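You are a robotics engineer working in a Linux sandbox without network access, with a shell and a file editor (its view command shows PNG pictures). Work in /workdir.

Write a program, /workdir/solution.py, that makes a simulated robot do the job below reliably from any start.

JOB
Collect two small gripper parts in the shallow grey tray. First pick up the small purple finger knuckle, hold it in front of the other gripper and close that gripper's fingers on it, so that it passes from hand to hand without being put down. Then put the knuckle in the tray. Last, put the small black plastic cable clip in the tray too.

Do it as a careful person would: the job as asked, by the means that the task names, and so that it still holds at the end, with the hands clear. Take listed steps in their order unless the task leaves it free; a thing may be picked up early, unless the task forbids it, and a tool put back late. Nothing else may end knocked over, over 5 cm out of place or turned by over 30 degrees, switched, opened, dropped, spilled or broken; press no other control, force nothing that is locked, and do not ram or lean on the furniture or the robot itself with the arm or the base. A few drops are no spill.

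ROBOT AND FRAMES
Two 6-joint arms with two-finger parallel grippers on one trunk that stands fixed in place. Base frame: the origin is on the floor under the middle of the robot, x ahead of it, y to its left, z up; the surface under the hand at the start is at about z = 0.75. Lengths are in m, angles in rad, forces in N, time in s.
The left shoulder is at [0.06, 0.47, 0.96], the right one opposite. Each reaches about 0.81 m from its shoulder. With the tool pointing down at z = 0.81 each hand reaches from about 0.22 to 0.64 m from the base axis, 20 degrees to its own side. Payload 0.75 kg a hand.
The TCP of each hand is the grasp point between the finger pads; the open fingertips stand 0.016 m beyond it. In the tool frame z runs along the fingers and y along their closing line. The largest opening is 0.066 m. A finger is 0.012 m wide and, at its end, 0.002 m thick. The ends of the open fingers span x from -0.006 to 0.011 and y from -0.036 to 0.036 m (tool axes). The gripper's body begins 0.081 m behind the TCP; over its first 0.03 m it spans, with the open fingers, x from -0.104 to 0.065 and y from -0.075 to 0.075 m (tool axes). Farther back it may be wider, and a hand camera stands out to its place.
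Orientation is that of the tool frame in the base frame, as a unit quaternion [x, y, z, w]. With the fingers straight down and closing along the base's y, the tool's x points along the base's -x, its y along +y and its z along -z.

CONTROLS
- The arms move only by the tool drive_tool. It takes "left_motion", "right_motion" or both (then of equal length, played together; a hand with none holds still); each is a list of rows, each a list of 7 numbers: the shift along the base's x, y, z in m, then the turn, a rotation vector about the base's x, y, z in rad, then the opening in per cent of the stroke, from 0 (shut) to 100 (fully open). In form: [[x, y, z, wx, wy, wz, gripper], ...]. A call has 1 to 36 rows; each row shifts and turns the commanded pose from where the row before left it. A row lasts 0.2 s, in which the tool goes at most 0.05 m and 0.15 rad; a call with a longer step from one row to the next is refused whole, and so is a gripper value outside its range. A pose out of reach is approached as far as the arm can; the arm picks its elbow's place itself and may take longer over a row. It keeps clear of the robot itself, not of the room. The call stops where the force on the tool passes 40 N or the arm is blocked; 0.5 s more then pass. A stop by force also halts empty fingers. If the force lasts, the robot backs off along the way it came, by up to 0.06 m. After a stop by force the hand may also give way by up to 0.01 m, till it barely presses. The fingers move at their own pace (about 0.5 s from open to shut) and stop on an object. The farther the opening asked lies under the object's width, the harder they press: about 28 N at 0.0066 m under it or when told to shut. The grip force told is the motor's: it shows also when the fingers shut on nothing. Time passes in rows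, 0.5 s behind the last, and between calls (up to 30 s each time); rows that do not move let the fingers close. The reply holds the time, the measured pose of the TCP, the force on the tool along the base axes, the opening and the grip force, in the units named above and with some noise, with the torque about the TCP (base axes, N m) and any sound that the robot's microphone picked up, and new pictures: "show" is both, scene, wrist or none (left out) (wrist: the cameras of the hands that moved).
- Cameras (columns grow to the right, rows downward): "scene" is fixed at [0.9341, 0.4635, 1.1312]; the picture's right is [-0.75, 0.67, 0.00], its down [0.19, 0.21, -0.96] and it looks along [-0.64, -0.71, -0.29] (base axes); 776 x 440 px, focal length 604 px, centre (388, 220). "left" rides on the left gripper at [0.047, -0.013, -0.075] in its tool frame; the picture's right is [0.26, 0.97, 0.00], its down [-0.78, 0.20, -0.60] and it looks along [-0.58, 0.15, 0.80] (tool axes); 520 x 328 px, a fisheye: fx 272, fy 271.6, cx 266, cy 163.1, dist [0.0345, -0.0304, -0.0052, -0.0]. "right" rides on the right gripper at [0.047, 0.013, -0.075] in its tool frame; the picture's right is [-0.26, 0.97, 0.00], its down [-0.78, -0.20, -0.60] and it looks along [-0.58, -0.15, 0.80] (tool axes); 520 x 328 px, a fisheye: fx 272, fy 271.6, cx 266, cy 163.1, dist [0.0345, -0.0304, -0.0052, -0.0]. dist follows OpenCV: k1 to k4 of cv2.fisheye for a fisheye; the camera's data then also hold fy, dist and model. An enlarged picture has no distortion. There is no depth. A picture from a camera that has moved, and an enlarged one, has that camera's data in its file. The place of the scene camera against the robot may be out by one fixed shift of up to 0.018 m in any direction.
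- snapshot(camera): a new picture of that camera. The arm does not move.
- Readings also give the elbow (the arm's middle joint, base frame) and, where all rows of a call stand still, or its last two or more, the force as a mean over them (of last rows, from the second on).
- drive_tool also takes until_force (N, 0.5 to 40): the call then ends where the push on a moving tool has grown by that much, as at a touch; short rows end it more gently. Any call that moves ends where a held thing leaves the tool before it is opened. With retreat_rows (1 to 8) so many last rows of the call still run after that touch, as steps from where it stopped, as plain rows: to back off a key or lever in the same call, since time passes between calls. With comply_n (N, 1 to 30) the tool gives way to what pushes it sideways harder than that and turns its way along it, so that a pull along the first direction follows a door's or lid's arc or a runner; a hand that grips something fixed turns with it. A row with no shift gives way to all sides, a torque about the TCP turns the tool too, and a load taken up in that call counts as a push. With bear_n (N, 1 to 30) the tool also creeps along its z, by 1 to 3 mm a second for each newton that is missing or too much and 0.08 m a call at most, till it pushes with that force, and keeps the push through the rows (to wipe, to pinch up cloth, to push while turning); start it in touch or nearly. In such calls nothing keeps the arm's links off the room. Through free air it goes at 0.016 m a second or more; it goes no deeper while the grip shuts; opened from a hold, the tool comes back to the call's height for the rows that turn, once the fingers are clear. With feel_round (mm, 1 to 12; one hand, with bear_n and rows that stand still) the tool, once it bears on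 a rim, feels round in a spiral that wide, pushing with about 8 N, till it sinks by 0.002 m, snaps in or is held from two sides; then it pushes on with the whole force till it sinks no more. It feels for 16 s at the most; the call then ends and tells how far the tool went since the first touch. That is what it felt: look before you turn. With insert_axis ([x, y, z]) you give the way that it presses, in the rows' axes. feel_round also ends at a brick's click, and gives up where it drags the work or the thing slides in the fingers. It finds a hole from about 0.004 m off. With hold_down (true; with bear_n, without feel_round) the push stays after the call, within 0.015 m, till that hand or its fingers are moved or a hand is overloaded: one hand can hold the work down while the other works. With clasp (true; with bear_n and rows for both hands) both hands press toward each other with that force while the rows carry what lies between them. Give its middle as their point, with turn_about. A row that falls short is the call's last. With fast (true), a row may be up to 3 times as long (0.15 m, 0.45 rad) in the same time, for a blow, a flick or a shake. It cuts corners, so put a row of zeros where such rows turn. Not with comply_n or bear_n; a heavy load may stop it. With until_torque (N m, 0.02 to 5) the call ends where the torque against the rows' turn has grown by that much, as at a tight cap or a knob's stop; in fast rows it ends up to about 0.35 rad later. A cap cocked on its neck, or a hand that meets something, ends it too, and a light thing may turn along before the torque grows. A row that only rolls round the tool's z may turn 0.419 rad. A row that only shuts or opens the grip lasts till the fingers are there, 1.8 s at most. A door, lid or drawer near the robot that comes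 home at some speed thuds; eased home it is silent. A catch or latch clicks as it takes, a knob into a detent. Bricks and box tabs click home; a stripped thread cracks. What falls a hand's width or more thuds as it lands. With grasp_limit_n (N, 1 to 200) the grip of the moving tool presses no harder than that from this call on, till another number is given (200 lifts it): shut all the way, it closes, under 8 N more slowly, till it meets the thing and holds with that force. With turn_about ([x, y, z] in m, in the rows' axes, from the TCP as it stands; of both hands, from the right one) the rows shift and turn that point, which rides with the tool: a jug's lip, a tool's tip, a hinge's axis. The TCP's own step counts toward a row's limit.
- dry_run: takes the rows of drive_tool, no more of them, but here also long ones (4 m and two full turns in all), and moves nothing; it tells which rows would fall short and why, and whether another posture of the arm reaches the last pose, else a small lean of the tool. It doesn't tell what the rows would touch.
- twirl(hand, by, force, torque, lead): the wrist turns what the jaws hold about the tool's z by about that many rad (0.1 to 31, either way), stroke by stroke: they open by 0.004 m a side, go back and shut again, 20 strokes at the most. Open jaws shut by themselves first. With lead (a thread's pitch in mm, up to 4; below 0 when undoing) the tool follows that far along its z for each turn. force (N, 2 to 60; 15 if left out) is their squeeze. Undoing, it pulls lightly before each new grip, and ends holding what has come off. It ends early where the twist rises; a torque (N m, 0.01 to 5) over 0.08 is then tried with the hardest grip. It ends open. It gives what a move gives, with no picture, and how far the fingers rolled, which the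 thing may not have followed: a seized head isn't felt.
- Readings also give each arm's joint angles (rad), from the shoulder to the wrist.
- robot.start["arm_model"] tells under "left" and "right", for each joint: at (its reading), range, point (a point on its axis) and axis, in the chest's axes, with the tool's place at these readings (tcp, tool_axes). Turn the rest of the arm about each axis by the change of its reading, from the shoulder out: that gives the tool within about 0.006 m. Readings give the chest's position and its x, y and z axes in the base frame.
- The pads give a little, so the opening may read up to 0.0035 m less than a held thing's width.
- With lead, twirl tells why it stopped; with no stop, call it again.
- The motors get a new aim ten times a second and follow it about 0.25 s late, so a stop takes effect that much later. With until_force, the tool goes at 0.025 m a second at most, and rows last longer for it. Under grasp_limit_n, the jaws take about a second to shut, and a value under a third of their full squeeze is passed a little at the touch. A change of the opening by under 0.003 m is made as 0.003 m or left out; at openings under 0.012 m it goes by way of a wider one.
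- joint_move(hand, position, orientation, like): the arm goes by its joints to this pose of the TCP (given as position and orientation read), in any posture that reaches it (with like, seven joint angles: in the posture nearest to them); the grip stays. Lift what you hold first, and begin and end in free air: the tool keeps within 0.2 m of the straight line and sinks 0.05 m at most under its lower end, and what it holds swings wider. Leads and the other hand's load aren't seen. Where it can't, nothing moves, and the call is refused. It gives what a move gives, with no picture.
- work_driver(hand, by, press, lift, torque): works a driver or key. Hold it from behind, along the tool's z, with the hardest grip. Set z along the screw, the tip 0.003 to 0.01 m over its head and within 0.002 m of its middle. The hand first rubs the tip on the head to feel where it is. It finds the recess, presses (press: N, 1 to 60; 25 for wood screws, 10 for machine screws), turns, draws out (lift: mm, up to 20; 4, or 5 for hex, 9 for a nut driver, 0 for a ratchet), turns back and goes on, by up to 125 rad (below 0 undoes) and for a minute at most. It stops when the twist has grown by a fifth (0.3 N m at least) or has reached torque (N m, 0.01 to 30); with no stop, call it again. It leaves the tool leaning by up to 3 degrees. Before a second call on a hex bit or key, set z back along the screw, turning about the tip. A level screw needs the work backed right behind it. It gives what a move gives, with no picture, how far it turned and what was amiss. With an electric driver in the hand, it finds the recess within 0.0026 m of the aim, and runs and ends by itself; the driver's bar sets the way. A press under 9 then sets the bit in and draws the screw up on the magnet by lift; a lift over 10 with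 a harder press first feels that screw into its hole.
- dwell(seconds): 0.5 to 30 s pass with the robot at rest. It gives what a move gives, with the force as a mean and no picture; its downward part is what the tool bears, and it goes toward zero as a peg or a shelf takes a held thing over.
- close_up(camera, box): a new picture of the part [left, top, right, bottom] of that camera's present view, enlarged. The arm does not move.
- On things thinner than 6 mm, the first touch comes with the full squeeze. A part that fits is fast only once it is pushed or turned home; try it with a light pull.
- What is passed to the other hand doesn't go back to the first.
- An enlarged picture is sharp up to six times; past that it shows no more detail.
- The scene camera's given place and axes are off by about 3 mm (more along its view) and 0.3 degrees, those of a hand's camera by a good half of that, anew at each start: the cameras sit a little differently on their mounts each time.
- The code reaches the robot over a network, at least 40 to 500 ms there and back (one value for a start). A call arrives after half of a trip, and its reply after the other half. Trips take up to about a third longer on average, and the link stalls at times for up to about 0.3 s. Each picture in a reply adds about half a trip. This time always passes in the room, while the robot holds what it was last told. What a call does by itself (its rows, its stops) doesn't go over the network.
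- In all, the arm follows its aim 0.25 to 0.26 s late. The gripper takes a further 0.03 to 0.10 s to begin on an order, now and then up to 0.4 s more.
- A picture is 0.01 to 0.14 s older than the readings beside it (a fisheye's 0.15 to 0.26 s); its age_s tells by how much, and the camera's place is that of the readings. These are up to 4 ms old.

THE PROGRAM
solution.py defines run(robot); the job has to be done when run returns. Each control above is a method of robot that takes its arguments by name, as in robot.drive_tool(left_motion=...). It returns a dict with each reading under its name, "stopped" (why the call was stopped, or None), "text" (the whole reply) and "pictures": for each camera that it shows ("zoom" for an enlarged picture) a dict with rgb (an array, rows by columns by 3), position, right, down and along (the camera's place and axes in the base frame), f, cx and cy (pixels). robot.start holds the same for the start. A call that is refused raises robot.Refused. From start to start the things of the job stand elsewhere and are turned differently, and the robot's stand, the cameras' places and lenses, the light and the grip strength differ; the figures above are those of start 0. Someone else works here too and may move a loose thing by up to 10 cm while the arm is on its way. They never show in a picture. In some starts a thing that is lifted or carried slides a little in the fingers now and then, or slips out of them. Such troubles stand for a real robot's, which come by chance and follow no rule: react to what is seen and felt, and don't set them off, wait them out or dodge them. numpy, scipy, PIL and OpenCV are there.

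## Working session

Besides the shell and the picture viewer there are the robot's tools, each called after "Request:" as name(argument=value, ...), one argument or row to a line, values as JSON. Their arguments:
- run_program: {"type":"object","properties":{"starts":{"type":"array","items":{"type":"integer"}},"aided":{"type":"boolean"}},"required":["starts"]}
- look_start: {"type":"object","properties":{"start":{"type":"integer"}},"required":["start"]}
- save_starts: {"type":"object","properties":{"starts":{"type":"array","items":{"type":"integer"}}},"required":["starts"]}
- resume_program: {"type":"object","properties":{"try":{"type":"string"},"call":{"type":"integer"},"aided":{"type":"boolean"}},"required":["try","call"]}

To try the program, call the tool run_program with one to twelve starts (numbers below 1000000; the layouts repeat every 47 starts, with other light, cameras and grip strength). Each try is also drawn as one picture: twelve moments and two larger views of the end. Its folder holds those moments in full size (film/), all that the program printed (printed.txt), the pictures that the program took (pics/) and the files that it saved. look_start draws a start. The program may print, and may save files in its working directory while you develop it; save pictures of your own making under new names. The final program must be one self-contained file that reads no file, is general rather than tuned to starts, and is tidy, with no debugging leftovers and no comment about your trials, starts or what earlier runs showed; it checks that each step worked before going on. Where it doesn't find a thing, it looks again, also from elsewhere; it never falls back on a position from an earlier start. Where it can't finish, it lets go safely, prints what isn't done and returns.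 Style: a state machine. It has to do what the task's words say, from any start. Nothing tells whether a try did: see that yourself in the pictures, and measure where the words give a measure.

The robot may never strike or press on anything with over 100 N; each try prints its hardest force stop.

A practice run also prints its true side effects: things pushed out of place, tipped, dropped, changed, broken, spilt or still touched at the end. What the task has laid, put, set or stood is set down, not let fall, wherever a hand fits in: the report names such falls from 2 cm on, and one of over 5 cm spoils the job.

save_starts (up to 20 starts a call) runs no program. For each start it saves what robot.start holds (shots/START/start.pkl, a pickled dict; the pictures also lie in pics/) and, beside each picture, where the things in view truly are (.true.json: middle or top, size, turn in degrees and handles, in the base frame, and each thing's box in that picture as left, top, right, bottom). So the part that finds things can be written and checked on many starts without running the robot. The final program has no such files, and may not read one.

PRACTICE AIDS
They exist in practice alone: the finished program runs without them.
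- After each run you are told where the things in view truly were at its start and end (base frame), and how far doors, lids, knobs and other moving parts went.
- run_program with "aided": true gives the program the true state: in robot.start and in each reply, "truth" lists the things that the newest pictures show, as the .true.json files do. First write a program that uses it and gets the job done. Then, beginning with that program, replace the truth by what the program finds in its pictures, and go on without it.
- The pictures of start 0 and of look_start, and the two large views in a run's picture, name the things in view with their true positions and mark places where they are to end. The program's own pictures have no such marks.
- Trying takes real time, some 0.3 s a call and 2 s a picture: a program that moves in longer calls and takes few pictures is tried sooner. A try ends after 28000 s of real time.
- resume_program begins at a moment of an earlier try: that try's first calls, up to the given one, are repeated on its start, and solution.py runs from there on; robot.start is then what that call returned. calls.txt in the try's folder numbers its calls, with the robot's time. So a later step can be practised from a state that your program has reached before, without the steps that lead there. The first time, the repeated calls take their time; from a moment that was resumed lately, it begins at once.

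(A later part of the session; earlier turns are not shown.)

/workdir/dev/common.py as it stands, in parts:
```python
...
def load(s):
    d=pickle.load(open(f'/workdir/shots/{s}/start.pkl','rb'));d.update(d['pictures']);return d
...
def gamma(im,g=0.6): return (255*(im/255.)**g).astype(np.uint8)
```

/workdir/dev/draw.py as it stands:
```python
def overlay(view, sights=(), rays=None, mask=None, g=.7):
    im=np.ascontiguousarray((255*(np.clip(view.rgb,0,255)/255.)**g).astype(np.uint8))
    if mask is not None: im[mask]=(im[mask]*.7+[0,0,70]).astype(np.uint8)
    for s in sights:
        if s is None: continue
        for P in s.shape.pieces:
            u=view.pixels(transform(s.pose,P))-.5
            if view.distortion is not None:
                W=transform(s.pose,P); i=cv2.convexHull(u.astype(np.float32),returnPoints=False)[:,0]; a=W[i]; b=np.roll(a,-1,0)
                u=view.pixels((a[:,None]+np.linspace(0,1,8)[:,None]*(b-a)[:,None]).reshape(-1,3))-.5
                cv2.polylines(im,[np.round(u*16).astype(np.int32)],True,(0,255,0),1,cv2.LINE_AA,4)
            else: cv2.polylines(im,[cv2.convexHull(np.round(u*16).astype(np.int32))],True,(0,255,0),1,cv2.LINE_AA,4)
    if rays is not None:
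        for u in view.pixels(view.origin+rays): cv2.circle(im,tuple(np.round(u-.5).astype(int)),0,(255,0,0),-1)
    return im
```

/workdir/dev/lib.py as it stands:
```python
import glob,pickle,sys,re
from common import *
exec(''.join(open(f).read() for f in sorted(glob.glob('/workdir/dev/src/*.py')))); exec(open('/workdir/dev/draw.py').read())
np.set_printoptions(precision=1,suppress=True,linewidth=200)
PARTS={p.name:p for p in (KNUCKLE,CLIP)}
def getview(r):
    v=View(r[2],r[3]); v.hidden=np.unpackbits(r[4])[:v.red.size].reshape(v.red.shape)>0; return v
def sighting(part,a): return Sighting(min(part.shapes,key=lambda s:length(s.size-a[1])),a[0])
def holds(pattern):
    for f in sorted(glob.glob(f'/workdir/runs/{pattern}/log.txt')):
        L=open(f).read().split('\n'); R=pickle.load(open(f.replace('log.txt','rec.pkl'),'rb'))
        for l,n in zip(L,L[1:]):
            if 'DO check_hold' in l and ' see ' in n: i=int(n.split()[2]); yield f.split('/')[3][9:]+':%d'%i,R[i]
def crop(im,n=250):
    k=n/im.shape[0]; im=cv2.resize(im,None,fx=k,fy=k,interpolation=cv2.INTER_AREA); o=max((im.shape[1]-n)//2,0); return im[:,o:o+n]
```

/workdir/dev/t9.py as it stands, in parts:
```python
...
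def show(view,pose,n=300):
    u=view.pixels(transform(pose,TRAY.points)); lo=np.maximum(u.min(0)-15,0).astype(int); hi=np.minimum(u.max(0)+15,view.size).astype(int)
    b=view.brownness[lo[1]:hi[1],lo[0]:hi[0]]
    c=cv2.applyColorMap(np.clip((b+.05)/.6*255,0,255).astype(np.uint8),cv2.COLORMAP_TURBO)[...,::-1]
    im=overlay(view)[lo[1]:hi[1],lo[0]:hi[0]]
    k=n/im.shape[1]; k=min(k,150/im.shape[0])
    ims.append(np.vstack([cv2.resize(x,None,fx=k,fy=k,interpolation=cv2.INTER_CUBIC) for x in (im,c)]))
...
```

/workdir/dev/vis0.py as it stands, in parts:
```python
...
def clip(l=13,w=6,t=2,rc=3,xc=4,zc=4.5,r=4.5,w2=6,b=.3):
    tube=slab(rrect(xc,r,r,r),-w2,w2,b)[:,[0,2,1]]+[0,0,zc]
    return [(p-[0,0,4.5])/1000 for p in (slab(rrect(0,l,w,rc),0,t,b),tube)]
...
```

Request:
run_program(
  starts=[29,32,33,35,36,37],
  aided=true,
)

```text
start 29: the program ran to its end; ended at 473 s after 413 calls; force stops 0; side effects: cable clip was dropped, not set down; black cable clip was let fall 15 cm into its place; picture: runs/012_start29/film.png
truly, at the start (base frame, m): small purple finger knuckle middle [0.404, 0.214, 0.756], turned -12.0 degrees; parts tray middle [0.539, -0.159, 0.76], turned 33.0 degrees; black cable clip middle [0.276, -0.084, 0.755], turned -35.0 degrees; large stepper motor shaft middle [0.296, -0.183, 0.809], turned to 0.0 degrees (shut 0.0, open 360.0); large stepper motor middle [0.295, -0.179, 0.775], turned 110.0 degrees; brown prototype board middle [0.35, -0.112, 0.752], turned 59.0 degrees; yellow motor strap middle [0.348, -0.188, 0.752], turned 63.0 degrees; boom signal wire middle [0.535, -0.383, 0.98]; boom servo wire middle [0.547, -0.388, 0.966]; camera head middle [0.643, -0.314, 1.034], turned to 0.0 degrees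 (shut 0.0, open 40.0); boom video cable middle [0.581, -0.394, 0.98]; lens focus ring middle [0.672, -0.277, 1.041], turned to 0.0 degrees (shut 0.0, open 120.0); camera head lead middle [0.626, -0.362, 1.01]; boom forearm middle [0.517, -0.458, 1.056], turned to 0.0 degrees (shut 0.0, open 25.0); boom turntable middle [0.557, -0.399, 0.852], turned to -0.0 degrees (shut 0.0, open 20.0); press lever middle [0.616, 0.48, 1.031], turned to -0.0 degrees (shut 0.0, open 125.0)
truly, at the end (base frame, m): small purple finger knuckle middle [0.569, -0.153, 0.76], turned -171.0 degrees; parts tray middle [0.547, -0.156, 0.76], turned 34.0 degrees; black cable clip middle [0.505, -0.212, 0.762], turned 18.0 degrees; large stepper motor shaft middle [0.296, -0.183, 0.809], turned to 0.0 degrees (shut 0.0, open 360.0); boom signal wire middle [0.535, -0.383, 0.98]; boom servo wire middle [0.547, -0.388, 0.966]; boom forearm middle [0.517, -0.458, 1.056], turned to 0.0 degrees (shut 0.0, open 25.0); large stepper motor middle [0.295, -0.179, 0.775], turned 110.0 degrees; boom upper link middle [0.512, -0.489, 0.987], turned to -0.0 degrees (shut 0.0, open 20.0); yellow motor strap middle [0.348, -0.188, 0.752], turned 63.0 degrees; boom video cable middle [0.581, -0.394, 0.98]; boom turntable middle [0.557, -0.399, 0.852], turned to -0.0 degrees (shut 0.0, open 20.0); brown prototype board middle [0.35, -0.112, 0.752], turned 59.0 degrees; camera head lead middle [0.626, -0.362, 1.01]; camera head middle [0.643, -0.314, 1.034], turned to 0.0 degrees (shut 0.0, open 40.0); lens focus ring middle [0.672, -0.277, 1.041], turned to 0.0 degrees (shut 0.0, open 120.0)
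truly, parts that move: large stepper motor shaft turns from 0 (shut) to 360 (open) degrees: 0 at the start, 0 to 0 on the way, 0 at the end; camera head turns from 0 (shut) to 40 (open) degrees: 0 at the start, 0 to 0 on the way, 0 at the end; lens focus ring turns from 0 (shut) to 120 (open) degrees: 0 at the start, 0 to 0 on the way, 0 at the end; boom forearm turns from 0 (shut) to 25 (open) degrees: 0 at the start, 0 to 0 on the way, 0 at the end; boom turntable turns from 0 (shut) to 20 (open) degrees: -0 at the start, -0 to -0 on the way, -0 at the end; press lever turns from 0 (shut) to 125 (open) degrees: -0 at the start, -0 to -0 on the way, -0 at the end; boom upper link turns from 0 (shut) to 20 (open) degrees: -0 at the start, -0 to -0 on the way, -0 at the end; gear motor shaft turns from 0 (shut) to 360 (open) degrees: 0 at the start, 0 to 0 on the way, 0 at the end
practice drop B
hand_over: the knuckle is no longer where it was
practice drop G
place_knuckle: the part has slipped from the right hand
practice drop E
place_clip: the part has slipped from the right hand
pick_clip: the cable clip is nowhere to be seen
pick_clip: the cable clip is nowhere to be seen
pick_clip: the cable clip is nowhere to be seen
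Done: the knuckle has passed from hand to hand, and it and the clip lie in the tray.

start 32: the program ran to its end; ended at 372 s after 188 calls; force stops 0; side effects: none; picture: runs/012_start32/film.png
truly, at the start (base frame, m): small purple finger knuckle middle [0.276, -0.002, 0.756], turned -168.0 degrees; parts tray middle [0.51, -0.179, 0.76], turned 82.0 degrees; black cable clip middle [0.323, -0.104, 0.755], turned -163.0 degrees; boom signal wire middle [0.535, -0.483, 0.98]; boom servo wire middle [0.547, -0.488, 0.966]; camera head middle [0.643, -0.414, 1.034], turned to 0.0 degrees (shut 0.0, open 40.0); boom video cable middle [0.581, -0.494, 0.98]; lens focus ring middle [0.672, -0.377, 1.041], turned to 0.0 degrees (shut 0.0, open 120.0); camera head lead middle [0.626, -0.462, 1.01]; large stepper motor shaft middle [0.296, -0.283, 0.809], turned to 0.0 degrees (shut 0.0, open 360.0); boom forearm middle [0.517, -0.558, 1.056], turned to 0.0 degrees (shut 0.0, open 25.0); yellow motor strap middle [0.348, -0.288, 0.752], turned 63.0 degrees; boom turntable middle [0.557, -0.499, 0.852], turned to -0.0 degrees (shut 0.0, open 20.0); large stepper motor middle [0.295, -0.279, 0.775], turned 110.0 degrees; brown prototype board middle [0.35, -0.212, 0.752], turned 59.0 degrees; boom upper link middle [0.512, -0.589, 0.987], turned to -0.0 degrees (shut 0.0, open 20.0)
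truly, at the end (base frame, m): small purple finger knuckle middle [0.508, -0.204, 0.76], turned 32.0 degrees; parts tray middle [0.514, -0.176, 0.76], turned 82.0 degrees; black cable clip middle [0.523, -0.157, 0.757], turned -150.0 degrees; large stepper motor shaft middle [0.296, -0.283, 0.809], turned to 0.0 degrees (shut 0.0, open 360.0); large stepper motor middle [0.295, -0.279, 0.775], turned 110.0 degrees; yellow motor strap middle [0.348, -0.288, 0.752], turned 63.0 degrees; brown prototype board middle [0.35, -0.212, 0.752], turned 59.0 degrees; boom signal wire middle [0.535, -0.483, 0.98]; boom servo wire middle [0.547, -0.488, 0.966]; press lever middle [0.616, 0.38, 1.031], turned to -0.0 degrees (shut 0.0, open 125.0); boom forearm middle [0.517, -0.558, 1.056], turned to 0.0 degrees (shut 0.0, open 25.0); boom video cable middle [0.581, -0.494, 0.98]; boom upper link middle [0.512, -0.589, 0.987], turned to -0.0 degrees (shut 0.0, open 20.0); boom turntable middle [0.557, -0.499, 0.852], turned to -0.0 degrees (shut 0.0, open 20.0); camera head lead middle [0.626, -0.462, 1.01]; camera head middle [0.643, -0.414, 1.034], turned to 0.0 degrees (shut 0.0, open 40.0)
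truly, parts that move: camera head turns from 0 (shut) to 40 (open) degrees: 0 at the start, 0 to 0 on the way, 0 at the end; lens focus ring turns from 0 (shut) to 120 (open) degrees: 0 at the start, 0 to 0 on the way, 0 at the end; large stepper motor shaft turns from 0 (shut) to 360 (open) degrees: 0 at the start, 0 to 0 on the way, 0 at the end; boom forearm turns from 0 (shut) to 25 (open) degrees: 0 at the start, 0 to 0 on the way, 0 at the end; boom turntable turns from 0 (shut) to 20 (open) degrees: -0 at the start, -0 to -0 on the way, -0 at the end; boom upper link turns from 0 (shut) to 20 (open) degrees: -0 at the start, -0 to -0 on the way, -0 at the end; press ram slides from 0 (shut) to 34 (open) mm: 0 at the start, 0 to 0 on the way, 0 at the end; press lever turns from 0 (shut) to 125 (open) degrees: -0 at the start, -0 to -0 on the way, -0 at the end
practice drop B
hand_over: the knuckle is no longer where it was
practice drop G
place_knuckle: the part has slipped from the right hand
practice drop E
place_clip: the part has slipped from the right hand
pick_clip: the cable clip is not where it was seen
Done: the knuckle has passed from hand to hand, and it and the clip lie in the tray.

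start 33: the program ran to its end; ended at 260 s after 159 calls; force stops 0; side effects: cable clip was dropped, not set down; black cable clip was let fall 12 cm into its place; picture: runs/012_start33/film.png
truly, at the start (base frame, m): small purple finger knuckle middle [0.308, -0.047, 0.756], turned -177.0 degrees; parts tray middle [0.54, -0.106, 0.76], turned 82.0 degrees; black cable clip middle [0.437, -0.123, 0.755], turned -66.0 degrees; large stepper motor shaft middle [0.296, -0.283, 0.809], turned to 0.0 degrees (shut 0.0, open 360.0); large stepper motor middle [0.295, -0.279, 0.775], turned 110.0 degrees; brown prototype board middle [0.35, -0.212, 0.752], turned 59.0 degrees; yellow motor strap middle [0.348, -0.288, 0.752], turned 63.0 degrees; boom signal wire middle [0.535, -0.483, 0.98]; boom servo wire middle [0.547, -0.488, 0.966]; camera head middle [0.643, -0.414, 1.034], turned to 0.0 degrees (shut 0.0, open 40.0); lens focus ring middle [0.672, -0.377, 1.041], turned to 0.0 degrees (shut 0.0, open 120.0); boom video cable middle [0.581, -0.494, 0.98]; camera head lead middle [0.626, -0.462, 1.01]; boom forearm middle [0.517, -0.558, 1.056], turned to 0.0 degrees (shut 0.0, open 25.0); boom turntable middle [0.557, -0.499, 0.852], turned to -0.0 degrees (shut 0.0, open 20.0); boom upper link middle [0.512, -0.589, 0.987], turned to -0.0 degrees (shut 0.0, open 20.0)
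truly, at the end (base frame, m): small purple finger knuckle middle [0.554, -0.072, 0.76], turned 27.0 degrees; parts tray middle [0.541, -0.105, 0.76], turned 82.0 degrees; black cable clip middle [0.536, -0.119, 0.757], turned -141.0 degrees; large stepper motor shaft middle [0.296, -0.283, 0.809], turned to 0.0 degrees (shut 0.0, open 360.0); large stepper motor middle [0.295, -0.279, 0.775], turned 110.0 degrees; yellow motor strap middle [0.348, -0.288, 0.752], turned 63.0 degrees; boom signal wire middle [0.535, -0.483, 0.98]; brown prototype board middle [0.35, -0.212, 0.752], turned 59.0 degrees; boom servo wire middle [0.547, -0.488, 0.966]; boom forearm middle [0.517, -0.558, 1.056], turned to 0.0 degrees (shut 0.0, open 25.0); press lever middle [0.616, 0.38, 1.031], turned to -0.0 degrees (shut 0.0, open 125.0); boom video cable middle [0.581, -0.494, 0.98]; boom upper link middle [0.512, -0.589, 0.987], turned to -0.0 degrees (shut 0.0, open 20.0); boom turntable middle [0.557, -0.499, 0.852], turned to -0.0 degrees (shut 0.0, open 20.0); camera head lead middle [0.626, -0.462, 1.01]; camera head middle [0.643, -0.414, 1.034], turned to 0.0 degrees (shut 0.0, open 40.0)
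truly, parts that move: large stepper motor shaft turns from 0 (shut) to 360 (open) degrees: 0 at the start, 0 to 0 on the way, 0 at the end; camera head turns from 0 (shut) to 40 (open) degrees: 0 at the start, 0 to 0 on the way, 0 at the end; lens focus ring turns from 0 (shut) to 120 (open) degrees: 0 at the start, 0 to 0 on the way, 0 at the end; boom forearm turns from 0 (shut) to 25 (open) degrees: 0 at the start, 0 to 0 on the way, 0 at the end; boom turntable turns from 0 (shut) to 20 (open) degrees: -0 at the start, -0 to -0 on the way, -0 at the end; boom upper link turns from 0 (shut) to 20 (open) degrees: -0 at the start, -0 to -0 on the way, -0 at the end; press ram slides from 0 (shut) to 34 (open) mm: 0 at the start, 0 to 0 on the way, 0 at the end; press lever turns from 0 (shut) to 125 (open) degrees: -0 at the start, -0 to -0 on the way, -0 at the end
practice drop A
hand_over: the part has slipped from the left hand
practice drop D
place_knuckle: the part has slipped from the right hand
practice drop E
place_clip: the part has slipped from the right hand
Done: the knuckle has passed from hand to hand, and it and the clip lie in the tray.

start 35: the program ran to its end; ended at 344 s after 193 calls; force stops 0; side effects: none; picture: runs/012_start35/film.png
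truly, at the start (base frame, m): small purple finger knuckle middle [0.519, 0.025, 0.756], turned 125.0 degrees; parts tray middle [0.613, -0.108, 0.76], turned 152.0 degrees; black cable clip middle [0.412, -0.117, 0.755], turned -178.0 degrees; large stepper motor shaft middle [0.296, -0.283, 0.809], turned to 0.0 degrees (shut 0.0, open 360.0); brown prototype board middle [0.35, -0.212, 0.752], turned 59.0 degrees; large stepper motor middle [0.295, -0.279, 0.775], turned 110.0 degrees; yellow motor strap middle [0.348, -0.288, 0.752], turned 63.0 degrees; boom signal wire middle [0.535, -0.483, 0.98]; boom servo wire middle [0.547, -0.488, 0.966]; camera head middle [0.643, -0.414, 1.034], turned to 0.0 degrees (shut 0.0, open 40.0); lens focus ring middle [0.672, -0.377, 1.041], turned to 0.0 degrees (shut 0.0, open 120.0); boom video cable middle [0.581, -0.494, 0.98]; camera head lead middle [0.626, -0.462, 1.01]; boom turntable middle [0.557, -0.499, 0.852], turned to -0.0 degrees (shut 0.0, open 20.0); boom forearm middle [0.517, -0.558, 1.056], turned to 0.0 degrees (shut 0.0, open 25.0); boom upper link middle [0.512, -0.589, 0.987], turned to -0.0 degrees (shut 0.0, open 20.0)
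truly, at the end (base frame, m): small purple finger knuckle middle [0.646, -0.125, 0.76], turned -164.0 degrees; parts tray middle [0.617, -0.107, 0.76], turned 153.0 degrees; black cable clip middle [0.591, -0.106, 0.759], turned 31.0 degrees; large stepper motor shaft middle [0.296, -0.283, 0.809], turned to 0.0 degrees (shut 0.0, open 360.0); large stepper motor middle [0.295, -0.279, 0.775], turned 110.0 degrees; yellow motor strap middle [0.348, -0.288, 0.752], turned 63.0 degrees; brown prototype board middle [0.35, -0.212, 0.752], turned 59.0 degrees; boom signal wire middle [0.535, -0.483, 0.98]; boom servo wire middle [0.547, -0.488, 0.966]; boom forearm middle [0.517, -0.558, 1.056], turned to 0.0 degrees (shut 0.0, open 25.0); boom video cable middle [0.581, -0.494, 0.98]; boom upper link middle [0.512, -0.589, 0.987], turned to -0.0 degrees (shut 0.0, open 20.0); boom turntable middle [0.557, -0.499, 0.852], turned to -0.0 degrees (shut 0.0, open 20.0); camera head lead middle [0.626, -0.462, 1.01]; camera head middle [0.643, -0.414, 1.034], turned to 0.0 degrees (shut 0.0, open 40.0); lens focus ring middle [0.672, -0.377, 1.041], turned to 0.0 degrees (shut 0.0, open 120.0)
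truly, parts that move: large stepper motor shaft turns from 0 (shut) to 360 (open) degrees: 0 at the start, 0 to 0 on the way, 0 at the end; camera head turns from 0 (shut) to 40 (open) degrees: 0 at the start, 0 to 0 on the way, 0 at the end; lens focus ring turns from 0 (shut) to 120 (open) degrees: 0 at the start, 0 to 0 on the way, 0 at the end; boom turntable turns from 0 (shut) to 20 (open) degrees: -0 at the start, -0 to -0 on the way, -0 at the end; boom forearm turns from 0 (shut) to 25 (open) degrees: 0 at the start, 0 to 0 on the way, 0 at the end; boom upper link turns from 0 (shut) to 20 (open) degrees: -0 at the start, -0 to -0 on the way, -0 at the end; press ram slides from 0 (shut) to 34 (open) mm: 0 at the start, 0 to 0 on the way, 0 at the end; press lever turns from 0 (shut) to 125 (open) degrees: -0 at the start, -0 to -0 on the way, -0 at the end
practice drop B
hand_over: the knuckle is no longer where it was
practice drop C
place_knuckle: the part has slipped from the right hand
pick_clip: the cable clip is no longer where it was
practice drop F
place_clip: the part has slipped from the right hand
pick_clip: the part has slipped from the right hand
Done: the knuckle has passed from hand to hand, and it and the clip lie in the tray.

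start 36: the program ran to its end; ended at 211 s after 128 calls; force stops 0; side effects: small part was dropped, not set down; small purple finger knuckle was let fall 12 cm into its place; picture: runs/012_start36/film.png
truly, at the start (base frame, m): small purple finger knuckle middle [0.286, 0.059, 0.756], turned -30.0 degrees; parts tray middle [0.604, -0.177, 0.76], turned 180.0 degrees; black cable clip middle [0.438, -0.025, 0.755], turned 132.0 degrees; large stepper motor shaft middle [0.296, -0.233, 0.809], turned to 0.0 degrees (shut 0.0, open 360.0); large stepper motor middle [0.295, -0.229, 0.775], turned 110.0 degrees; brown prototype board middle [0.35, -0.162, 0.752], turned 59.0 degrees; yellow motor strap middle [0.348, -0.238, 0.752], turned 63.0 degrees; boom signal wire middle [0.535, -0.433, 0.98]; boom servo wire middle [0.547, -0.438, 0.966]; camera head middle [0.643, -0.364, 1.034], turned to 0.0 degrees (shut 0.0, open 40.0); lens focus ring middle [0.672, -0.327, 1.041], turned to 0.0 degrees (shut 0.0, open 120.0); boom video cable middle [0.581, -0.444, 0.98]; camera head lead middle [0.626, -0.412, 1.01]; boom forearm middle [0.517, -0.508, 1.056], turned to 0.0 degrees (shut 0.0, open 25.0); boom turntable middle [0.557, -0.449, 0.852], turned to -0.0 degrees (shut 0.0, open 20.0); boom upper link middle [0.512, -0.539, 0.987], turned to -0.0 degrees (shut 0.0, open 20.0)
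truly, at the end (base frame, m): small purple finger knuckle middle [0.485, 0.166, 0.756], turned -80.0 degrees; parts tray middle [0.604, -0.177, 0.76], turned 180.0 degrees; black cable clip middle [0.438, -0.025, 0.755], turned 132.0 degrees; large stepper motor shaft middle [0.296, -0.233, 0.809], turned to 0.0 degrees (shut 0.0, open 360.0); large stepper motor middle [0.295, -0.229, 0.775], turned 110.0 degrees; boom signal wire middle [0.535, -0.433, 0.98]; yellow motor strap middle [0.348, -0.238, 0.752], turned 63.0 degrees; boom servo wire middle [0.547, -0.438, 0.966]; boom forearm middle [0.517, -0.508, 1.056], turned to 0.0 degrees (shut 0.0, open 25.0); brown prototype board middle [0.35, -0.162, 0.752], turned 59.0 degrees; boom upper link middle [0.512, -0.539, 0.987], turned to -0.0 degrees (shut 0.0, open 20.0); boom video cable middle [0.581, -0.444, 0.98]; boom turntable middle [0.557, -0.449, 0.852], turned to -0.0 degrees (shut 0.0, open 20.0); press lever middle [0.616, 0.43, 1.031], turned to -0.0 degrees (shut 0.0, open 125.0); camera head lead middle [0.626, -0.412, 1.01]; camera head middle [0.643, -0.364, 1.034], turned to 0.0 degrees (shut 0.0, open 40.0)
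truly, parts that move: large stepper motor shaft turns from 0 (shut) to 360 (open) degrees: 0 at the start, 0 to 0 on the way, 0 at the end; camera head turns from 0 (shut) to 40 (open) degrees: 0 at the start, 0 to 0 on the way, 0 at the end; lens focus ring turns from 0 (shut) to 120 (open) degrees: 0 at the start, 0 to 0 on the way, 0 at the end; boom forearm turns from 0 (shut) to 25 (open) degrees: 0 at the start, 0 to 0 on the way, 0 at the end; boom turntable turns from 0 (shut) to 20 (open) degrees: -0 at the start, -0 to -0 on the way, -0 at the end; boom upper link turns from 0 (shut) to 20 (open) degrees: -0 at the start, -0 to -0 on the way, -0 at the end; press ram slides from 0 (shut) to 34 (open) mm: 0 at the start, 0 to 0 on the way, 0 at the end; press lever turns from 0 (shut) to 125 (open) degrees: -0 at the start, -0 to -0 on the way, -0 at the end
practice drop B
hand_over: the knuckle is no longer where it was
practice drop C
place_knuckle: the part has slipped from the right hand
pick_knuckle: the right hand cannot get at the knuckle
pick_knuckle: the right hand cannot get at the knuckle
pick_knuckle: the right hand cannot get at the knuckle
pick_knuckle: the right hand cannot get at the knuckle
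pick_knuckle: the right hand cannot get at the knuckle
pick_knuckle: the right hand cannot get at the knuckle
pick_knuckle: the right hand cannot get at the knuckle
Not done: putting the knuckle in the tray; putting the cable clip in the tray

start 37: the program ran to its end; ended at 322 s after 226 calls; force stops 0; side effects: cable clip was dropped, not set down; black cable clip was let fall 10 cm into its place; picture: runs/012_start37/film.png
truly, at the start (base frame, m): small purple finger knuckle middle [0.543, 0.032, 0.756], turned -73.0 degrees; parts tray middle [0.56, -0.098, 0.76], turned 10.0 degrees; black cable clip middle [0.355, -0.163, 0.755], turned 21.0 degrees; large stepper motor shaft middle [0.346, -0.283, 0.809], turned to 0.0 degrees (shut 0.0, open 360.0); large stepper motor middle [0.345, -0.279, 0.775], turned 110.0 degrees; brown prototype board middle [0.4, -0.212, 0.752], turned 59.0 degrees; yellow motor strap middle [0.398, -0.288, 0.752], turned 63.0 degrees; boom signal wire middle [0.585, -0.483, 0.98]; boom servo wire middle [0.597, -0.488, 0.966]; camera head middle [0.693, -0.414, 1.034], turned to 0.0 degrees (shut 0.0, open 40.0); lens focus ring middle [0.722, -0.377, 1.041], turned to 0.0 degrees (shut 0.0, open 120.0); camera head lead middle [0.676, -0.462, 1.01]; boom turntable middle [0.607, -0.499, 0.852], turned to -0.0 degrees (shut 0.0, open 20.0); boom forearm middle [0.567, -0.558, 1.056], turned to 0.0 degrees (shut 0.0, open 25.0); boom upper link middle [0.562, -0.589, 0.987], turned to -0.0 degrees (shut 0.0, open 20.0); press lever middle [0.666, 0.38, 1.031], turned to -0.0 degrees (shut 0.0, open 125.0)
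truly, at the end (base frame, m): small purple finger knuckle middle [0.594, -0.082, 0.761], turned 33.0 degrees; parts tray middle [0.564, -0.093, 0.76], turned 9.0 degrees; black cable clip middle [0.535, -0.099, 0.759], turned 38.0 degrees; large stepper motor shaft middle [0.346, -0.283, 0.809], turned to 0.0 degrees (shut 0.0, open 360.0); large stepper motor middle [0.345, -0.279, 0.775], turned 110.0 degrees; yellow motor strap middle [0.398, -0.288, 0.752], turned 63.0 degrees; brown prototype board middle [0.4, -0.212, 0.752], turned 59.0 degrees; boom signal wire middle [0.585, -0.483, 0.98]; boom servo wire middle [0.597, -0.488, 0.966]; boom forearm middle [0.567, -0.558, 1.056], turned to 0.0 degrees (shut 0.0, open 25.0); boom upper link middle [0.562, -0.589, 0.987], turned to -0.0 degrees (shut 0.0, open 20.0); press lever middle [0.666, 0.38, 1.031], turned to -0.0 degrees (shut 0.0, open 125.0); boom turntable middle [0.607, -0.499, 0.852], turned to -0.0 degrees (shut 0.0, open 20.0); camera head middle [0.693, -0.414, 1.034], turned to 0.0 degrees (shut 0.0, open 40.0); lens focus ring middle [0.722, -0.377, 1.041], turned to 0.0 degrees (shut 0.0, open 120.0); black base cable middle [0.598, -0.585, 0.781]
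truly, parts that move: large stepper motor shaft turns from 0 (shut) to 360 (open) degrees: 0 at the start, 0 to 0 on the way, 0 at the end; camera head turns from 0 (shut) to 40 (open) degrees: 0 at the start, 0 to 0 on the way, 0 at the end; lens focus ring turns from 0 (shut) to 120 (open) degrees: 0 at the start, 0 to 0 on the way, 0 at the end; boom turntable turns from 0 (shut) to 20 (open) degrees: -0 at the start, -0 to -0 on the way, -0 at the end; boom forearm turns from 0 (shut) to 25 (open) degrees: 0 at the start, 0 to 0 on the way, 0 at the end; boom upper link turns from 0 (shut) to 20 (open) degrees: -0 at the start, -0 to -0 on the way, -0 at the end; press lever turns from 0 (shut) to 125 (open) degrees: -0 at the start, -0 to -0 on the way, -0 at the end; press ram slides from 0 (shut) to 34 (open) mm: 0 at the start, 0 to 0 on the way, 0 at the end
practice drop B
hand_over: the knuckle is no longer where it was
practice drop G
place_knuckle: the part has slipped from the right hand
pick_knuckle: the knuckle is not where it was seen
practice drop E
place_clip: the part has slipped from the right hand
pick_clip: the cable clip is not where it was seen
pick_clip: the cable clip is not where it was seen
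Done: the knuckle has passed from hand to hand, and it and the clip lie in the tray.
```

```bash
cd /workdir/dev; for s in 33 37; do echo == $s; sed -n '/FAULT E/,$p' ../runs/012_start$s/log.txt | grep -v -E 'right (travel|grip 66|grip 28)' | cut -c1-140 | head -60; done
```

```text
== 33
200.9   FAULT E [ 493.2 -128.8  902.5]
203.7   see 36 recognise_tray  m0.66 [538.1 -95.5 773.5] tilt 2 yaw 82 sh99 (0.1s)
206.8   STOP None | time_s: 206.8 left_position: [0.3019, 0.327, 1.0013] left_orientation: [0.262, 0.965, 0.0, 0.002] left_ft_force: [-0.1, 
206.8   right move [ 532.8 -120.1  807.9] tilt 10 err [-2.7 -2.3 -2.1] 0.3deg n 1 F [-1.8 -0.4 -3. ]
206.8 !! place_clip the part has slipped from the right hand
206.8 STATE recover
210.5   right move [ 523.2 -127.4  855.2] tilt 10 err [1.9 1.8 0. ] 0.3deg n 1 F [ 5.   2.1 -1.5]
211.9 STATE pick_clip
211.9   see 37 recognise cable clip m0.60 [ 539.3 -138.1  756.4] tilt 2 yaw -116 sh12 (0.4s)
215.2   see 38 recognise cable clip m0.88 [ 545.2 -120.8  766.2] tilt 1 yaw -116 sh12 (0.4s)
215.2   see 39 recognise_tray  m0.80 [ 540.7 -102.7  776. ] tilt 2 yaw 81 sh99 (0.1s)
215.2  DO take right cable clip   
219.9   right move [ 540.3 -130.5  792. ] tilt 15 err [-0.5  1.1 -1.4] 0.4deg n 2 F [12.   7.4 -3.4]
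219.9   see 40 follow cable clip m0.97 [ 544.4 -121.9  765.6] tilt 1 yaw -116 sh12 (0.0s)
223.9   right move [ 543.  -124.8  762.4] tilt 15 err [-0.2  0.3  0.2] 0.4deg n 2 F [-13.8  -9.5  -2.2]
223.9   see 41 follow cable clip m0.97 [ 543.2 -123.   765.2] tilt 1 yaw -116 sh12 (0.1s)
225.5   right grip 15 -> 14.8
226.9   right grip 0 -> 11.8
226.9    held [-1.2  0.  -2. ] x [ 96.3  -0.5 -26.8] None
229.3   right move [ 544.1 -124.2  803. ] tilt 15 err [1.2 1.2 1.2] 0.1deg n 1 F [15.8 10.3 -1.1]
229.3 STATE place_clip
231.9  DO check_hold right cable clip
231.9   see 42 follow cable clip m0.97 [ 484.9 -145.   938.8] tilt 10 yaw -143 sh12 (0.1s)
231.9    held [-1.5  0.1 -1.8] x [ 96.6   0.7 -25.7] 0.0004916570680616789
231.9   see 43 recognise_tray  m0.58 [539.1 -93.9 774.2] tilt 2 yaw 82 sh99 (0.1s)
237.3   right move [ 536.  -110.2  824.4] tilt 15 err [-1.  -0.3 -0.1] 0.2deg n 2 F [ 4.4  5.  -0.7]
237.3   see 44 recognise_tray  m0.45 [537.4 -99.9 773.5] tilt 2 yaw 81 sh99 (0.2s)
239.2   right move [ 534.5 -116.   823.5] tilt 15 err [2.4 0.8 2.1] 0.5deg n 1 F [12.4  9.8  0.6]
239.2   see 45 recognise_tray  m0.44 [537.4 -99.3 774.3] tilt 2 yaw 81 sh99 (0.1s)
244.1   right move [ 534.4 -115.5  764.3] tilt 15 err [-0.5 -0.1 -1.8] 0.3deg n 2 F [-6.2 -4.9 -2.7]
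245.3   right grip 26 -> 25.5
247.7   right move [ 534.1 -115.4  803.4] tilt 15 err [2.  1.5 2.1] 0.5deg n 1 F [ 1.9  1.5 -0.6]
249.1  DO lies_in_tray cable clip
251.7   see 46 recognise_tray  m0.91 [540.5 -92.5 774. ] tilt 2 yaw 82 sh99 (0.1s)
251.7     True {'knuckle': array([35.8, -9.8,  9. ]), 'cable clip': array([-15.3,   2.7,  11.1])}
251.7 STATE check
251.7  DO lies_in_tray knuckle
253.8   see 47 recognise_tray  m0.91 [538.9 -95.3 773.8] tilt 2 yaw 82 sh99 (0.1s)
253.8     True {'cable clip': array([-15.3,   2.7,  11.1]), 'knuckle': array([35.7, -9.8,  9.1])}
253.8  DO lies_in_tray cable clip
253.8   see 48 recognise_tray  m0.90 [539.5 -94.8 773.6] tilt 3 yaw 82 sh99 (0.1s)
253.8     True {'knuckle': array([35.7, -9.8,  9.1]), 'cable clip': array([-14.9,   2.5,  11.2])}
259.5   right move [ 300. -330.  980.] tilt 0 err [0.6 0.7 2.2] 0.2deg n 1 F [7.5 3.2 5.3]
== 37
221.3   FAULT E [ 510.9 -137.   899.8]
223.9   see 45 recognise_tray  m0.67 [566.4 -93.2 768.6] tilt 0 yaw 9 sh99 (0.1s)
227.2   STOP None | time_s: 227.2 left_position: [0.3034, 0.3276, 0.9965] left_orientation: [0.262, 0.965, 0.0, 0.002] left_ft_force: [0.6, 
227.2   right move [537.7 -96.  801.7] tilt 15 err [-3.6 -2.  -5.4] 0.6deg n 1 F [ 1.5  0.4 -2.5]
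227.2 !! place_clip the part has slipped from the right hand
227.2 STATE recover
230.8   right move [ 524.1 -105.5  845. ] tilt 14 err [2.1 2.2 4. ] 0.7deg n 1 F [11.5 10.   1. ]
232.7 STATE pick_clip
232.7   see 46 recognise cable clip m0.74 [ 571.  -109.5  768.7] tilt 0 yaw 34 sh12 (0.8s)
235.7   see 47 recognise cable clip NONE (0.4s)
235.7   see 48 recognise cable clip NONE (0.0s)
235.7   see 49 recognise cable clip NONE (0.0s)
235.7 !! pick_clip the cable clip is not where it was seen
235.7 STATE recover
235.7 STATE pick_clip
235.7   see 50 recognise cable clip m0.71 [ 570.2 -109.7  768.3] tilt 0 yaw 34 sh12 (0.8s)
239.6   see 51 recognise cable clip NONE (0.4s)
239.6   see 52 recognise cable clip NONE (0.0s)
239.6   see 53 recognise cable clip NONE (0.0s)
239.6   see 54 recognise cable clip NONE (0.0s)
239.6   see 55 recognise cable clip NONE (0.0s)
239.6 !! pick_clip the cable clip is not where it was seen
239.6 STATE recover
239.6 STATE pick_clip
239.6   see 56 recognise cable clip NONE (0.0s)
239.6   see 57 recognise cable clip NONE (0.0s)
239.6   see 58 recognise cable clip NONE (0.0s)
239.6   see 59 recognise cable clip NONE (0.4s)
246.8   right move [ 358.3 -117.4  890. ] tilt 0 err [-0.3 -0.1 -0.7] 0.2deg n 1 F [ 2.2  3.  -1.9]
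246.8   see 60 recognise cable clip NONE (0.3s)
246.8   see 61 recognise cable clip NONE (0.0s)
246.8   see 62 recognise cable clip NONE (0.0s)
252.3   right move [497.9 -75.9 872.5] tilt 15 err [0.3 0.8 2.9] 0.4deg n 1 F [-5.6 -4.  -2.4]
252.3   see 63 recognise cable clip NONE (0.0s)
252.3   see 64 recognise cable clip NONE (0.0s)
252.3   see 65 recognise cable clip NONE (0.0s)
255.9   see 66 recognise cable clip NONE (0.7s)
255.9   see 67 recognise cable clip NONE (0.4s)
255.9   see 68 recognise cable clip NONE (0.0s)
255.9   see 69 recognise cable clip NONE (0.4s)
260.9   see 70 recognise cable clip NONE (0.0s)
267.0   right move [ 321.1 -269.8  890. ] tilt 0 err [-0.2 -1.2  0.7] 0.1deg n 1 F [ 0.6 -1.4 -2.7]
267.0   see 71 recognise cable clip m0.78 [ 529.3 -126.1  760.1] tilt 7 yaw -146 sh12 (0.3s)
272.7   right move [ 494. -125.  826.] tilt 17 err [1.5 2.5 3.7] 0.8deg n 1 F [ 3.4  4.3 -0.3]
272.7   see 72 recognise cable clip m0.77 [ 519.5 -131.1  762.3] tilt 1 yaw 33 sh12 (0.4s)
272.7   see 73 recognise_tray  m0.91 [565.6 -90.6 772. ] tilt 1 yaw 9 sh99 (0.1s)
272.7  DO take right cable clip   
277.0   right move [ 516.1 -122.7  791.8] tilt 18 err [-0.3 -0.2  0.2] 0.2deg n 2 F [ 4.1  3.5 -0.4]
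277.0   see 74 follow cable clip m0.64 [ 518.6 -130.4  762. ] tilt 2 yaw 33 sh12 (0.1s)
281.0   right move [ 522.2 -128.   763. ] tilt 19 err [-0.6 -0.8 -0.9] 0.4deg n 2 F [ 9.2  8.9 -0.4]
281.0   see 75 follow cable clip m0.63 [ 518.2 -130.8  761.9] tilt 2 yaw 33 sh12 (0.0s)
282.6   right grip 15 -> 15.2
284.0   right grip 0 -> 11.5
284.0    held [4.2 0.1 0.6] x [-99.7   3.1   6.9] None
286.4   right move [ 521.3 -127.8  802.6] tilt 18 err [ 0.3  0.3 -2.9] 0.2deg n 1 F [15.  13.3 -2.4]
286.4 STATE place_clip
290.4   right move [ 495.3 -143.7  926.6] tilt 10 err [-0.6 -1.5  0.5] 0.3deg n 1 F [-9.7 -7.3 -5.2]
290.4  DO check_hold right cable clip
290.4   see 76 follow cable clip m0.93 [ 491.6 -147.6  926.5] tilt 10 yaw 38 sh12 (0.1s)
290.4    held [ 3.9 -0.  -0. ] x [-99.6   2.6   8.2] 0.0014754289976412801
```

```bash
cd /workdir/dev; cat > show.py <<'EOF'
from lib import *
# usage: show.py out run:idx run:idx-idx ...
ims=[]
for a in sys.argv[2:]:
    r,idx=a.split(':'); R=pickle.load(open(f'/workdir/runs/{r}/rec.pkl','rb'))
    ii=[]
    for t in idx.split(','):
        ii+=list(range(int(t.split('-')[0]),int(t.split('-')[-1])+1))
    for i in ii:
        v=getview(R[i]); im=np.clip(v.rgb,0,255).astype(np.uint8)
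        im=np.ascontiguousarray(crop(gamma(im) if False else im,260)); cv2.putText(im,'%s:%d %s'%(r[9:],i,'ok' if R[i][6] is not None else 'NONE'),(3,13),0,.45,(0,255,255),1); ims.append(im)
while len(ims)%6: ims.append(np.zeros_like(ims[0]))
cv2.imwrite(f'/workdir/view/{sys.argv[1]}.jpg',np.vstack([np.hstack(ims[i:i+6]) for i in range(0,len(ims),6)])[...,::-1])
EOF
for s in 29 32 35 36 37; do echo == $s; grep -E 'FAULT|!! (pick|place|hand)|recognise (knuckle|cable)' ../runs/012_start$s/log.txt | cut -c1-110 | awk '{ if ($0 ~ /NONE/) {n++; if (n<4) print} else {n=0; print} }'; done
```

```text
== 29
  0.0   see 3 recognise knuckle m0.93 [409.6 219.9 751.5] tilt 0 yaw 168 sh14 (0.2s)
  7.1   see 4 recognise knuckle m0.96 [401.8 221.6 755.9] tilt 3 yaw 173 sh14 (0.2s)
 39.1   FAULT B [439.2  -1.3 928.3]
 46.4 !! hand_over the knuckle is no longer where it was
 56.3   see 14 recognise knuckle m0.94 [383.1 140.3 749.6] tilt 1 yaw 119 sh14 (0.2s)
 72.0   see 15 recognise knuckle m0.85 [374.  147.5 757.3] tilt 3 yaw 123 sh14 (0.2s)
131.5   FAULT G [ 513.8 -177.2  793.7]
136.8 !! place_knuckle the part has slipped from the right hand
141.9   see 29 recognise knuckle m0.57 [ 526.2 -169.9  761.8] tilt 2 yaw 51 sh14 (0.4s)
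145.2   see 30 recognise knuckle m0.70 [ 530.5 -192.6  755.2] tilt 6 yaw -129 sh14 (0.4s)
188.5   see 41 recognise cable clip m0.85 [282.1 -74.7 753.1] tilt 2 yaw -34 sh12 (0.1s)
194.7   see 42 recognise cable clip m0.88 [288.1 -86.8 750.8] tilt 3 yaw -33 sh12 (0.1s)
217.3   FAULT E [ 524.7 -198.   914.3]
223.6 !! place_clip the part has slipped from the right hand
228.6   see 48 recognise cable clip NONE (0.7s)
228.6   see 49 recognise cable clip NONE (0.4s)
228.6   see 50 recognise cable clip NONE (0.0s)
305.7 !! pick_clip the cable clip is nowhere to be seen
305.7   see 95 recognise cable clip NONE (0.3s)
305.7   see 96 recognise cable clip NONE (0.4s)
305.7   see 97 recognise cable clip NONE (0.0s)
386.9 !! pick_clip the cable clip is nowhere to be seen
386.9   see 141 recognise cable clip NONE (0.0s)
386.9   see 142 recognise cable clip NONE (0.3s)
386.9   see 143 recognise cable clip NONE (0.0s)
457.1 !! pick_clip the cable clip is nowhere to be seen
== 32
  0.0   see 3 recognise knuckle m0.89 [267.1   6.4 745.3] tilt 0 yaw 12 sh14 (0.2s)
  9.9   see 4 recognise knuckle m0.86 [284.7   6.7 754.5] tilt 4 yaw 6 sh14 (0.2s)
 45.8   FAULT B [439.3  -6.6 869.3]
 54.8 !! hand_over the knuckle is no longer where it was
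 67.7   see 12 recognise knuckle m0.95 [449.3 127.6 744.6] tilt 0 yaw -101 sh14 (0.2s)
 82.9   see 13 recognise knuckle m0.90 [459.9 128.9 752.6] tilt 3 yaw -107 sh14 (0.2s)
167.6   FAULT G [ 516.3 -151.6  792. ]
174.8 !! place_knuckle the part has slipped from the right hand
180.9   see 26 recognise knuckle m0.65 [ 517.5 -134.4  748.6] tilt 1 yaw -139 sh14 (0.4s)
185.2   see 27 recognise knuckle m0.82 [ 527.  -150.6  753.8] tilt 3 yaw -137 sh14 (0.2s)
234.5   see 38 recognise cable clip NONE (0.4s)
234.5   see 39 recognise cable clip m0.85 [321.6 -98.9 747.2] tilt 0 yaw -164 sh12 (0.1s)
243.6   see 40 recognise cable clip m0.89 [ 328.9 -118.   750.5] tilt 3 yaw -162 sh12 (0.1s)
262.9   FAULT E [ 466.5 -212.5  908.2]
271.4 !! place_clip the part has slipped from the right hand
278.2   see 45 recognise cable clip NONE (0.4s)
278.2   see 46 recognise cable clip NONE (0.4s)
278.2   see 47 recognise cable clip NONE (0.4s)
278.2   see 48 recognise cable clip m0.61 [ 488.4 -221.5  755.3] tilt 2 yaw -2 sh12 (0.3s)
285.8   see 49 recognise cable clip m0.92 [ 480.3 -234.4  763. ] tilt 7 yaw 2 sh12 (0.1s)
295.4   see 51 recognise cable clip NONE (1.2s)
295.4   see 52 recognise cable clip NONE (0.7s)
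295.4   see 53 recognise cable clip NONE (0.4s)
295.4 !! pick_clip the cable clip is not where it was seen
295.4   see 55 recognise cable clip NONE (0.0s)
295.4   see 56 recognise cable clip NONE (0.4s)
295.4   see 57 recognise cable clip NONE (0.4s)
295.4   see 58 recognise cable clip m0.65 [ 481.5 -219.8  752. ] tilt 3 yaw -1 sh12 (0.4s)
309.4   see 59 recognise cable clip m0.96 [ 478.1 -236.7  755.6] tilt 2 yaw 4 sh12 (0.4s)
== 35
  0.0   see 3 recognise knuckle m0.88 [522.6  27.8 747.1] tilt 0 yaw -55 sh14 (0.2s)
 10.6   see 4 recognise knuckle m0.93 [519.   20.9 761. ] tilt 2 yaw -58 sh14 (0.2s)
 47.7   FAULT B [438.9   0.1 899.4]
 53.2 !! hand_over the knuckle is no longer where it was
 64.2   see 12 recognise knuckle m0.90 [501.6 178.8 747.4] tilt 1 yaw 22 sh14 (0.2s)
 79.5   see 13 recognise knuckle m0.94 [494.  170.7 758. ] tilt 3 yaw 18 sh14 (0.2s)
142.6   FAULT C [429.5  -5.3 942.4]
151.5 !! place_knuckle the part has slipped from the right hand
157.1   see 21 recognise knuckle m0.94 [390.  109.2 745.3] tilt 1 yaw 12 sh14 (0.2s)
162.1   see 22 recognise knuckle m0.92 [389.3 113.4 758.1] tilt 3 yaw 15 sh14 (0.2s)
205.0   see 29 recognise cable clip m0.88 [ 417.2 -113.2  747.4] tilt 1 yaw -177 sh12 (0.1s)
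211.2   see 30 recognise cable clip m0.90 [ 414.9 -116.2  754.6] tilt 1 yaw -175 sh12 (0.1s)
213.9 !! pick_clip the cable clip is no longer where it was
219.5   see 32 recognise cable clip m0.87 [ 364.8 -161.7  746.8] tilt 1 yaw -150 sh12 (0.1s)
223.1   see 33 recognise cable clip m0.90 [ 362.9 -164.   754.5] tilt 1 yaw -146 sh12 (0.1s)
247.2   FAULT F [ 587.3 -107.7  803.8]
253.2 !! place_clip the part has slipped from the right hand
258.6   see 39 recognise cable clip m0.78 [618.2 -92.3 761.9] tilt 4 yaw -33 sh12 (0.4s)
264.6   see 40 recognise cable clip m0.86 [601.9 -97.8 762.7] tilt 6 yaw -34 sh12 (0.4s)
280.3 !! pick_clip the part has slipped from the right hand
285.7   see 44 recognise cable clip m0.94 [ 603.6 -105.1  762.5] tilt 5 yaw -15 sh12 (0.1s)
292.3   see 45 recognise cable clip m0.90 [ 602.4 -102.9  761.6] tilt 5 yaw -15 sh12 (0.1s)
== 36
  0.0   see 3 recognise knuckle m0.96 [294.   58.  743.4] tilt 0 yaw 149 sh14 (0.2s)
  8.7   see 4 recognise knuckle m0.95 [285.   46.8 757.6] tilt 2 yaw -33 sh14 (0.2s)
 34.5   FAULT B [440.7  -1.8 870.4]
 40.9 !! hand_over the knuckle is no longer where it was
 50.6   see 12 recognise knuckle m0.95 [491.8  96.2 745.9] tilt 1 yaw 67 sh14 (0.2s)
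 63.4   see 13 recognise knuckle m0.94 [481.7  92.9 753.4] tilt 3 yaw 66 sh14 (0.2s)
119.2   FAULT C [451.8   1.6 901.6]
127.8 !! place_knuckle the part has slipped from the right hand
132.6   see 22 recognise knuckle m0.88 [499.5 162.8 746.5] tilt 1 yaw 100 sh14 (0.2s)
139.1   see 23 recognise knuckle m0.87 [487.6 164.4 757. ] tilt 3 yaw 98 sh14 (0.2s)
139.1 !! pick_knuckle the right hand cannot get at the knuckle
139.1   see 24 recognise knuckle m0.89 [499.3 162.9 746.4] tilt 0 yaw 100 sh14 (0.2s)
141.7   see 25 recognise knuckle m0.88 [487.6 163.5 757.3] tilt 3 yaw 97 sh14 (0.2s)
141.7 !! pick_knuckle the right hand cannot get at the knuckle
141.7   see 26 recognise knuckle m0.89 [487.7 163.5 757.3] tilt 3 yaw 97 sh14 (0.2s)
151.0   see 27 recognise knuckle m0.92 [484.4 164.  755. ] tilt 3 yaw -83 sh14 (0.2s)
151.0 !! pick_knuckle the right hand cannot get at the knuckle
159.6   see 30 recognise knuckle m0.88 [498.9 163.1 746.2] tilt 0 yaw 99 sh14 (0.2s)
166.0   see 31 recognise knuckle m0.88 [487.2 163.1 757.6] tilt 3 yaw 97 sh14 (0.2s)
166.0 !! pick_knuckle the right hand cannot get at the knuckle
170.4   see 34 recognise knuckle m0.88 [498.6 163.2 746. ] tilt 0 yaw 99 sh14 (0.2s)
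175.4   see 35 recognise knuckle m0.87 [488.1 165.  756.9] tilt 3 yaw 98 sh14 (0.2s)
175.4 !! pick_knuckle the right hand cannot get at the knuckle
181.2   see 38 recognise knuckle m0.91 [489.8 156.  766.2] tilt 2 yaw 98 sh14 (0.2s)
190.2   see 39 recognise knuckle m0.92 [484.6 163.5 754.6] tilt 3 yaw 97 sh14 (0.2s)
190.2 !! pick_knuckle the right hand cannot get at the knuckle
197.1   see 42 recognise knuckle m0.88 [499.8 162.7 746.7] tilt 0 yaw 100 sh14 (0.2s)
203.5   see 43 recognise knuckle m0.89 [487.2 163.8 757.4] tilt 3 yaw 97 sh14 (0.2s)
203.5 !! pick_knuckle the right hand cannot get at the knuckle
== 37
  0.0   see 3 recognise knuckle m0.94 [543.3  36.9 743.3] tilt 1 yaw 106 sh14 (0.2s)
 12.4   see 5 recognise knuckle m0.93 [541.3  34.7 750.7] tilt 2 yaw 106 sh14 (0.2s)
 42.0   FAULT B [439.4   0.4 934.3]
 48.8 !! hand_over the knuckle is no longer where it was
 59.2   see 14 recognise knuckle m0.80 [418.  213.4 741.1] tilt 1 yaw 107 sh14 (0.4s)
 73.7   see 15 recognise knuckle m0.91 [424.9 213.9 755.2] tilt 2 yaw 107 sh14 (0.2s)
139.0   FAULT G [584.2 -90.8 796.5]
145.2 !! place_knuckle the part has slipped from the right hand
151.2   see 27 recognise knuckle m0.87 [543.7 -88.3 749.3] tilt 1 yaw 154 sh12 (0.4s)
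155.3   see 28 recognise knuckle NONE (0.4s)
155.3   see 29 recognise knuckle NONE (0.4s)
155.3 !! pick_knuckle the knuckle is not where it was seen
155.3   see 30 recognise knuckle m0.87 [543.4 -88.4 749.2] tilt 1 yaw 153 sh12 (0.4s)
158.8   see 31 recognise knuckle NONE (0.3s)
158.8   see 32 recognise knuckle m0.81 [544.3 -94.1 762.1] tilt 3 yaw 152 sh12 (0.4s)
196.3   see 40 recognise cable clip m0.87 [ 355.  -159.5  742.3] tilt 1 yaw 21 sh12 (0.1s)
200.0   see 41 recognise cable clip m0.90 [ 357.2 -163.5  757.5] tilt 2 yaw 21 sh12 (0.1s)
221.3   FAULT E [ 510.9 -137.   899.8]
227.2 !! place_clip the part has slipped from the right hand
232.7   see 46 recognise cable clip m0.74 [ 571.  -109.5  768.7] tilt 0 yaw 34 sh12 (0.8s)
235.7   see 47 recognise cable clip NONE (0.4s)
235.7   see 48 recognise cable clip NONE (0.0s)
235.7   see 49 recognise cable clip NONE (0.0s)
235.7 !! pick_clip the cable clip is not where it was seen
235.7   see 50 recognise cable clip m0.71 [ 570.2 -109.7  768.3] tilt 0 yaw 34 sh12 (0.8s)
239.6   see 51 recognise cable clip NONE (0.4s)
239.6   see 52 recognise cable clip NONE (0.0s)
239.6   see 53 recognise cable clip NONE (0.0s)
239.6 !! pick_clip the cable clip is not where it was seen
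239.6   see 56 recognise cable clip NONE (0.0s)
239.6   see 57 recognise cable clip NONE (0.0s)
239.6   see 58 recognise cable clip NONE (0.0s)
267.0   see 71 recognise cable clip m0.78 [ 529.3 -126.1  760.1] tilt 7 yaw -146 sh12 (0.3s)
272.7   see 72 recognise cable clip m0.77 [ 519.5 -131.1  762.3] tilt 1 yaw 33 sh12 (0.4s)
```

```bash
cd /workdir/dev; python show.py a 012_start29:48-52,60-64 012_start32:45-49,51-53,59 012_start37:27,28,31,32,46-48,63,66,71,72
```

```text
(no output)
```

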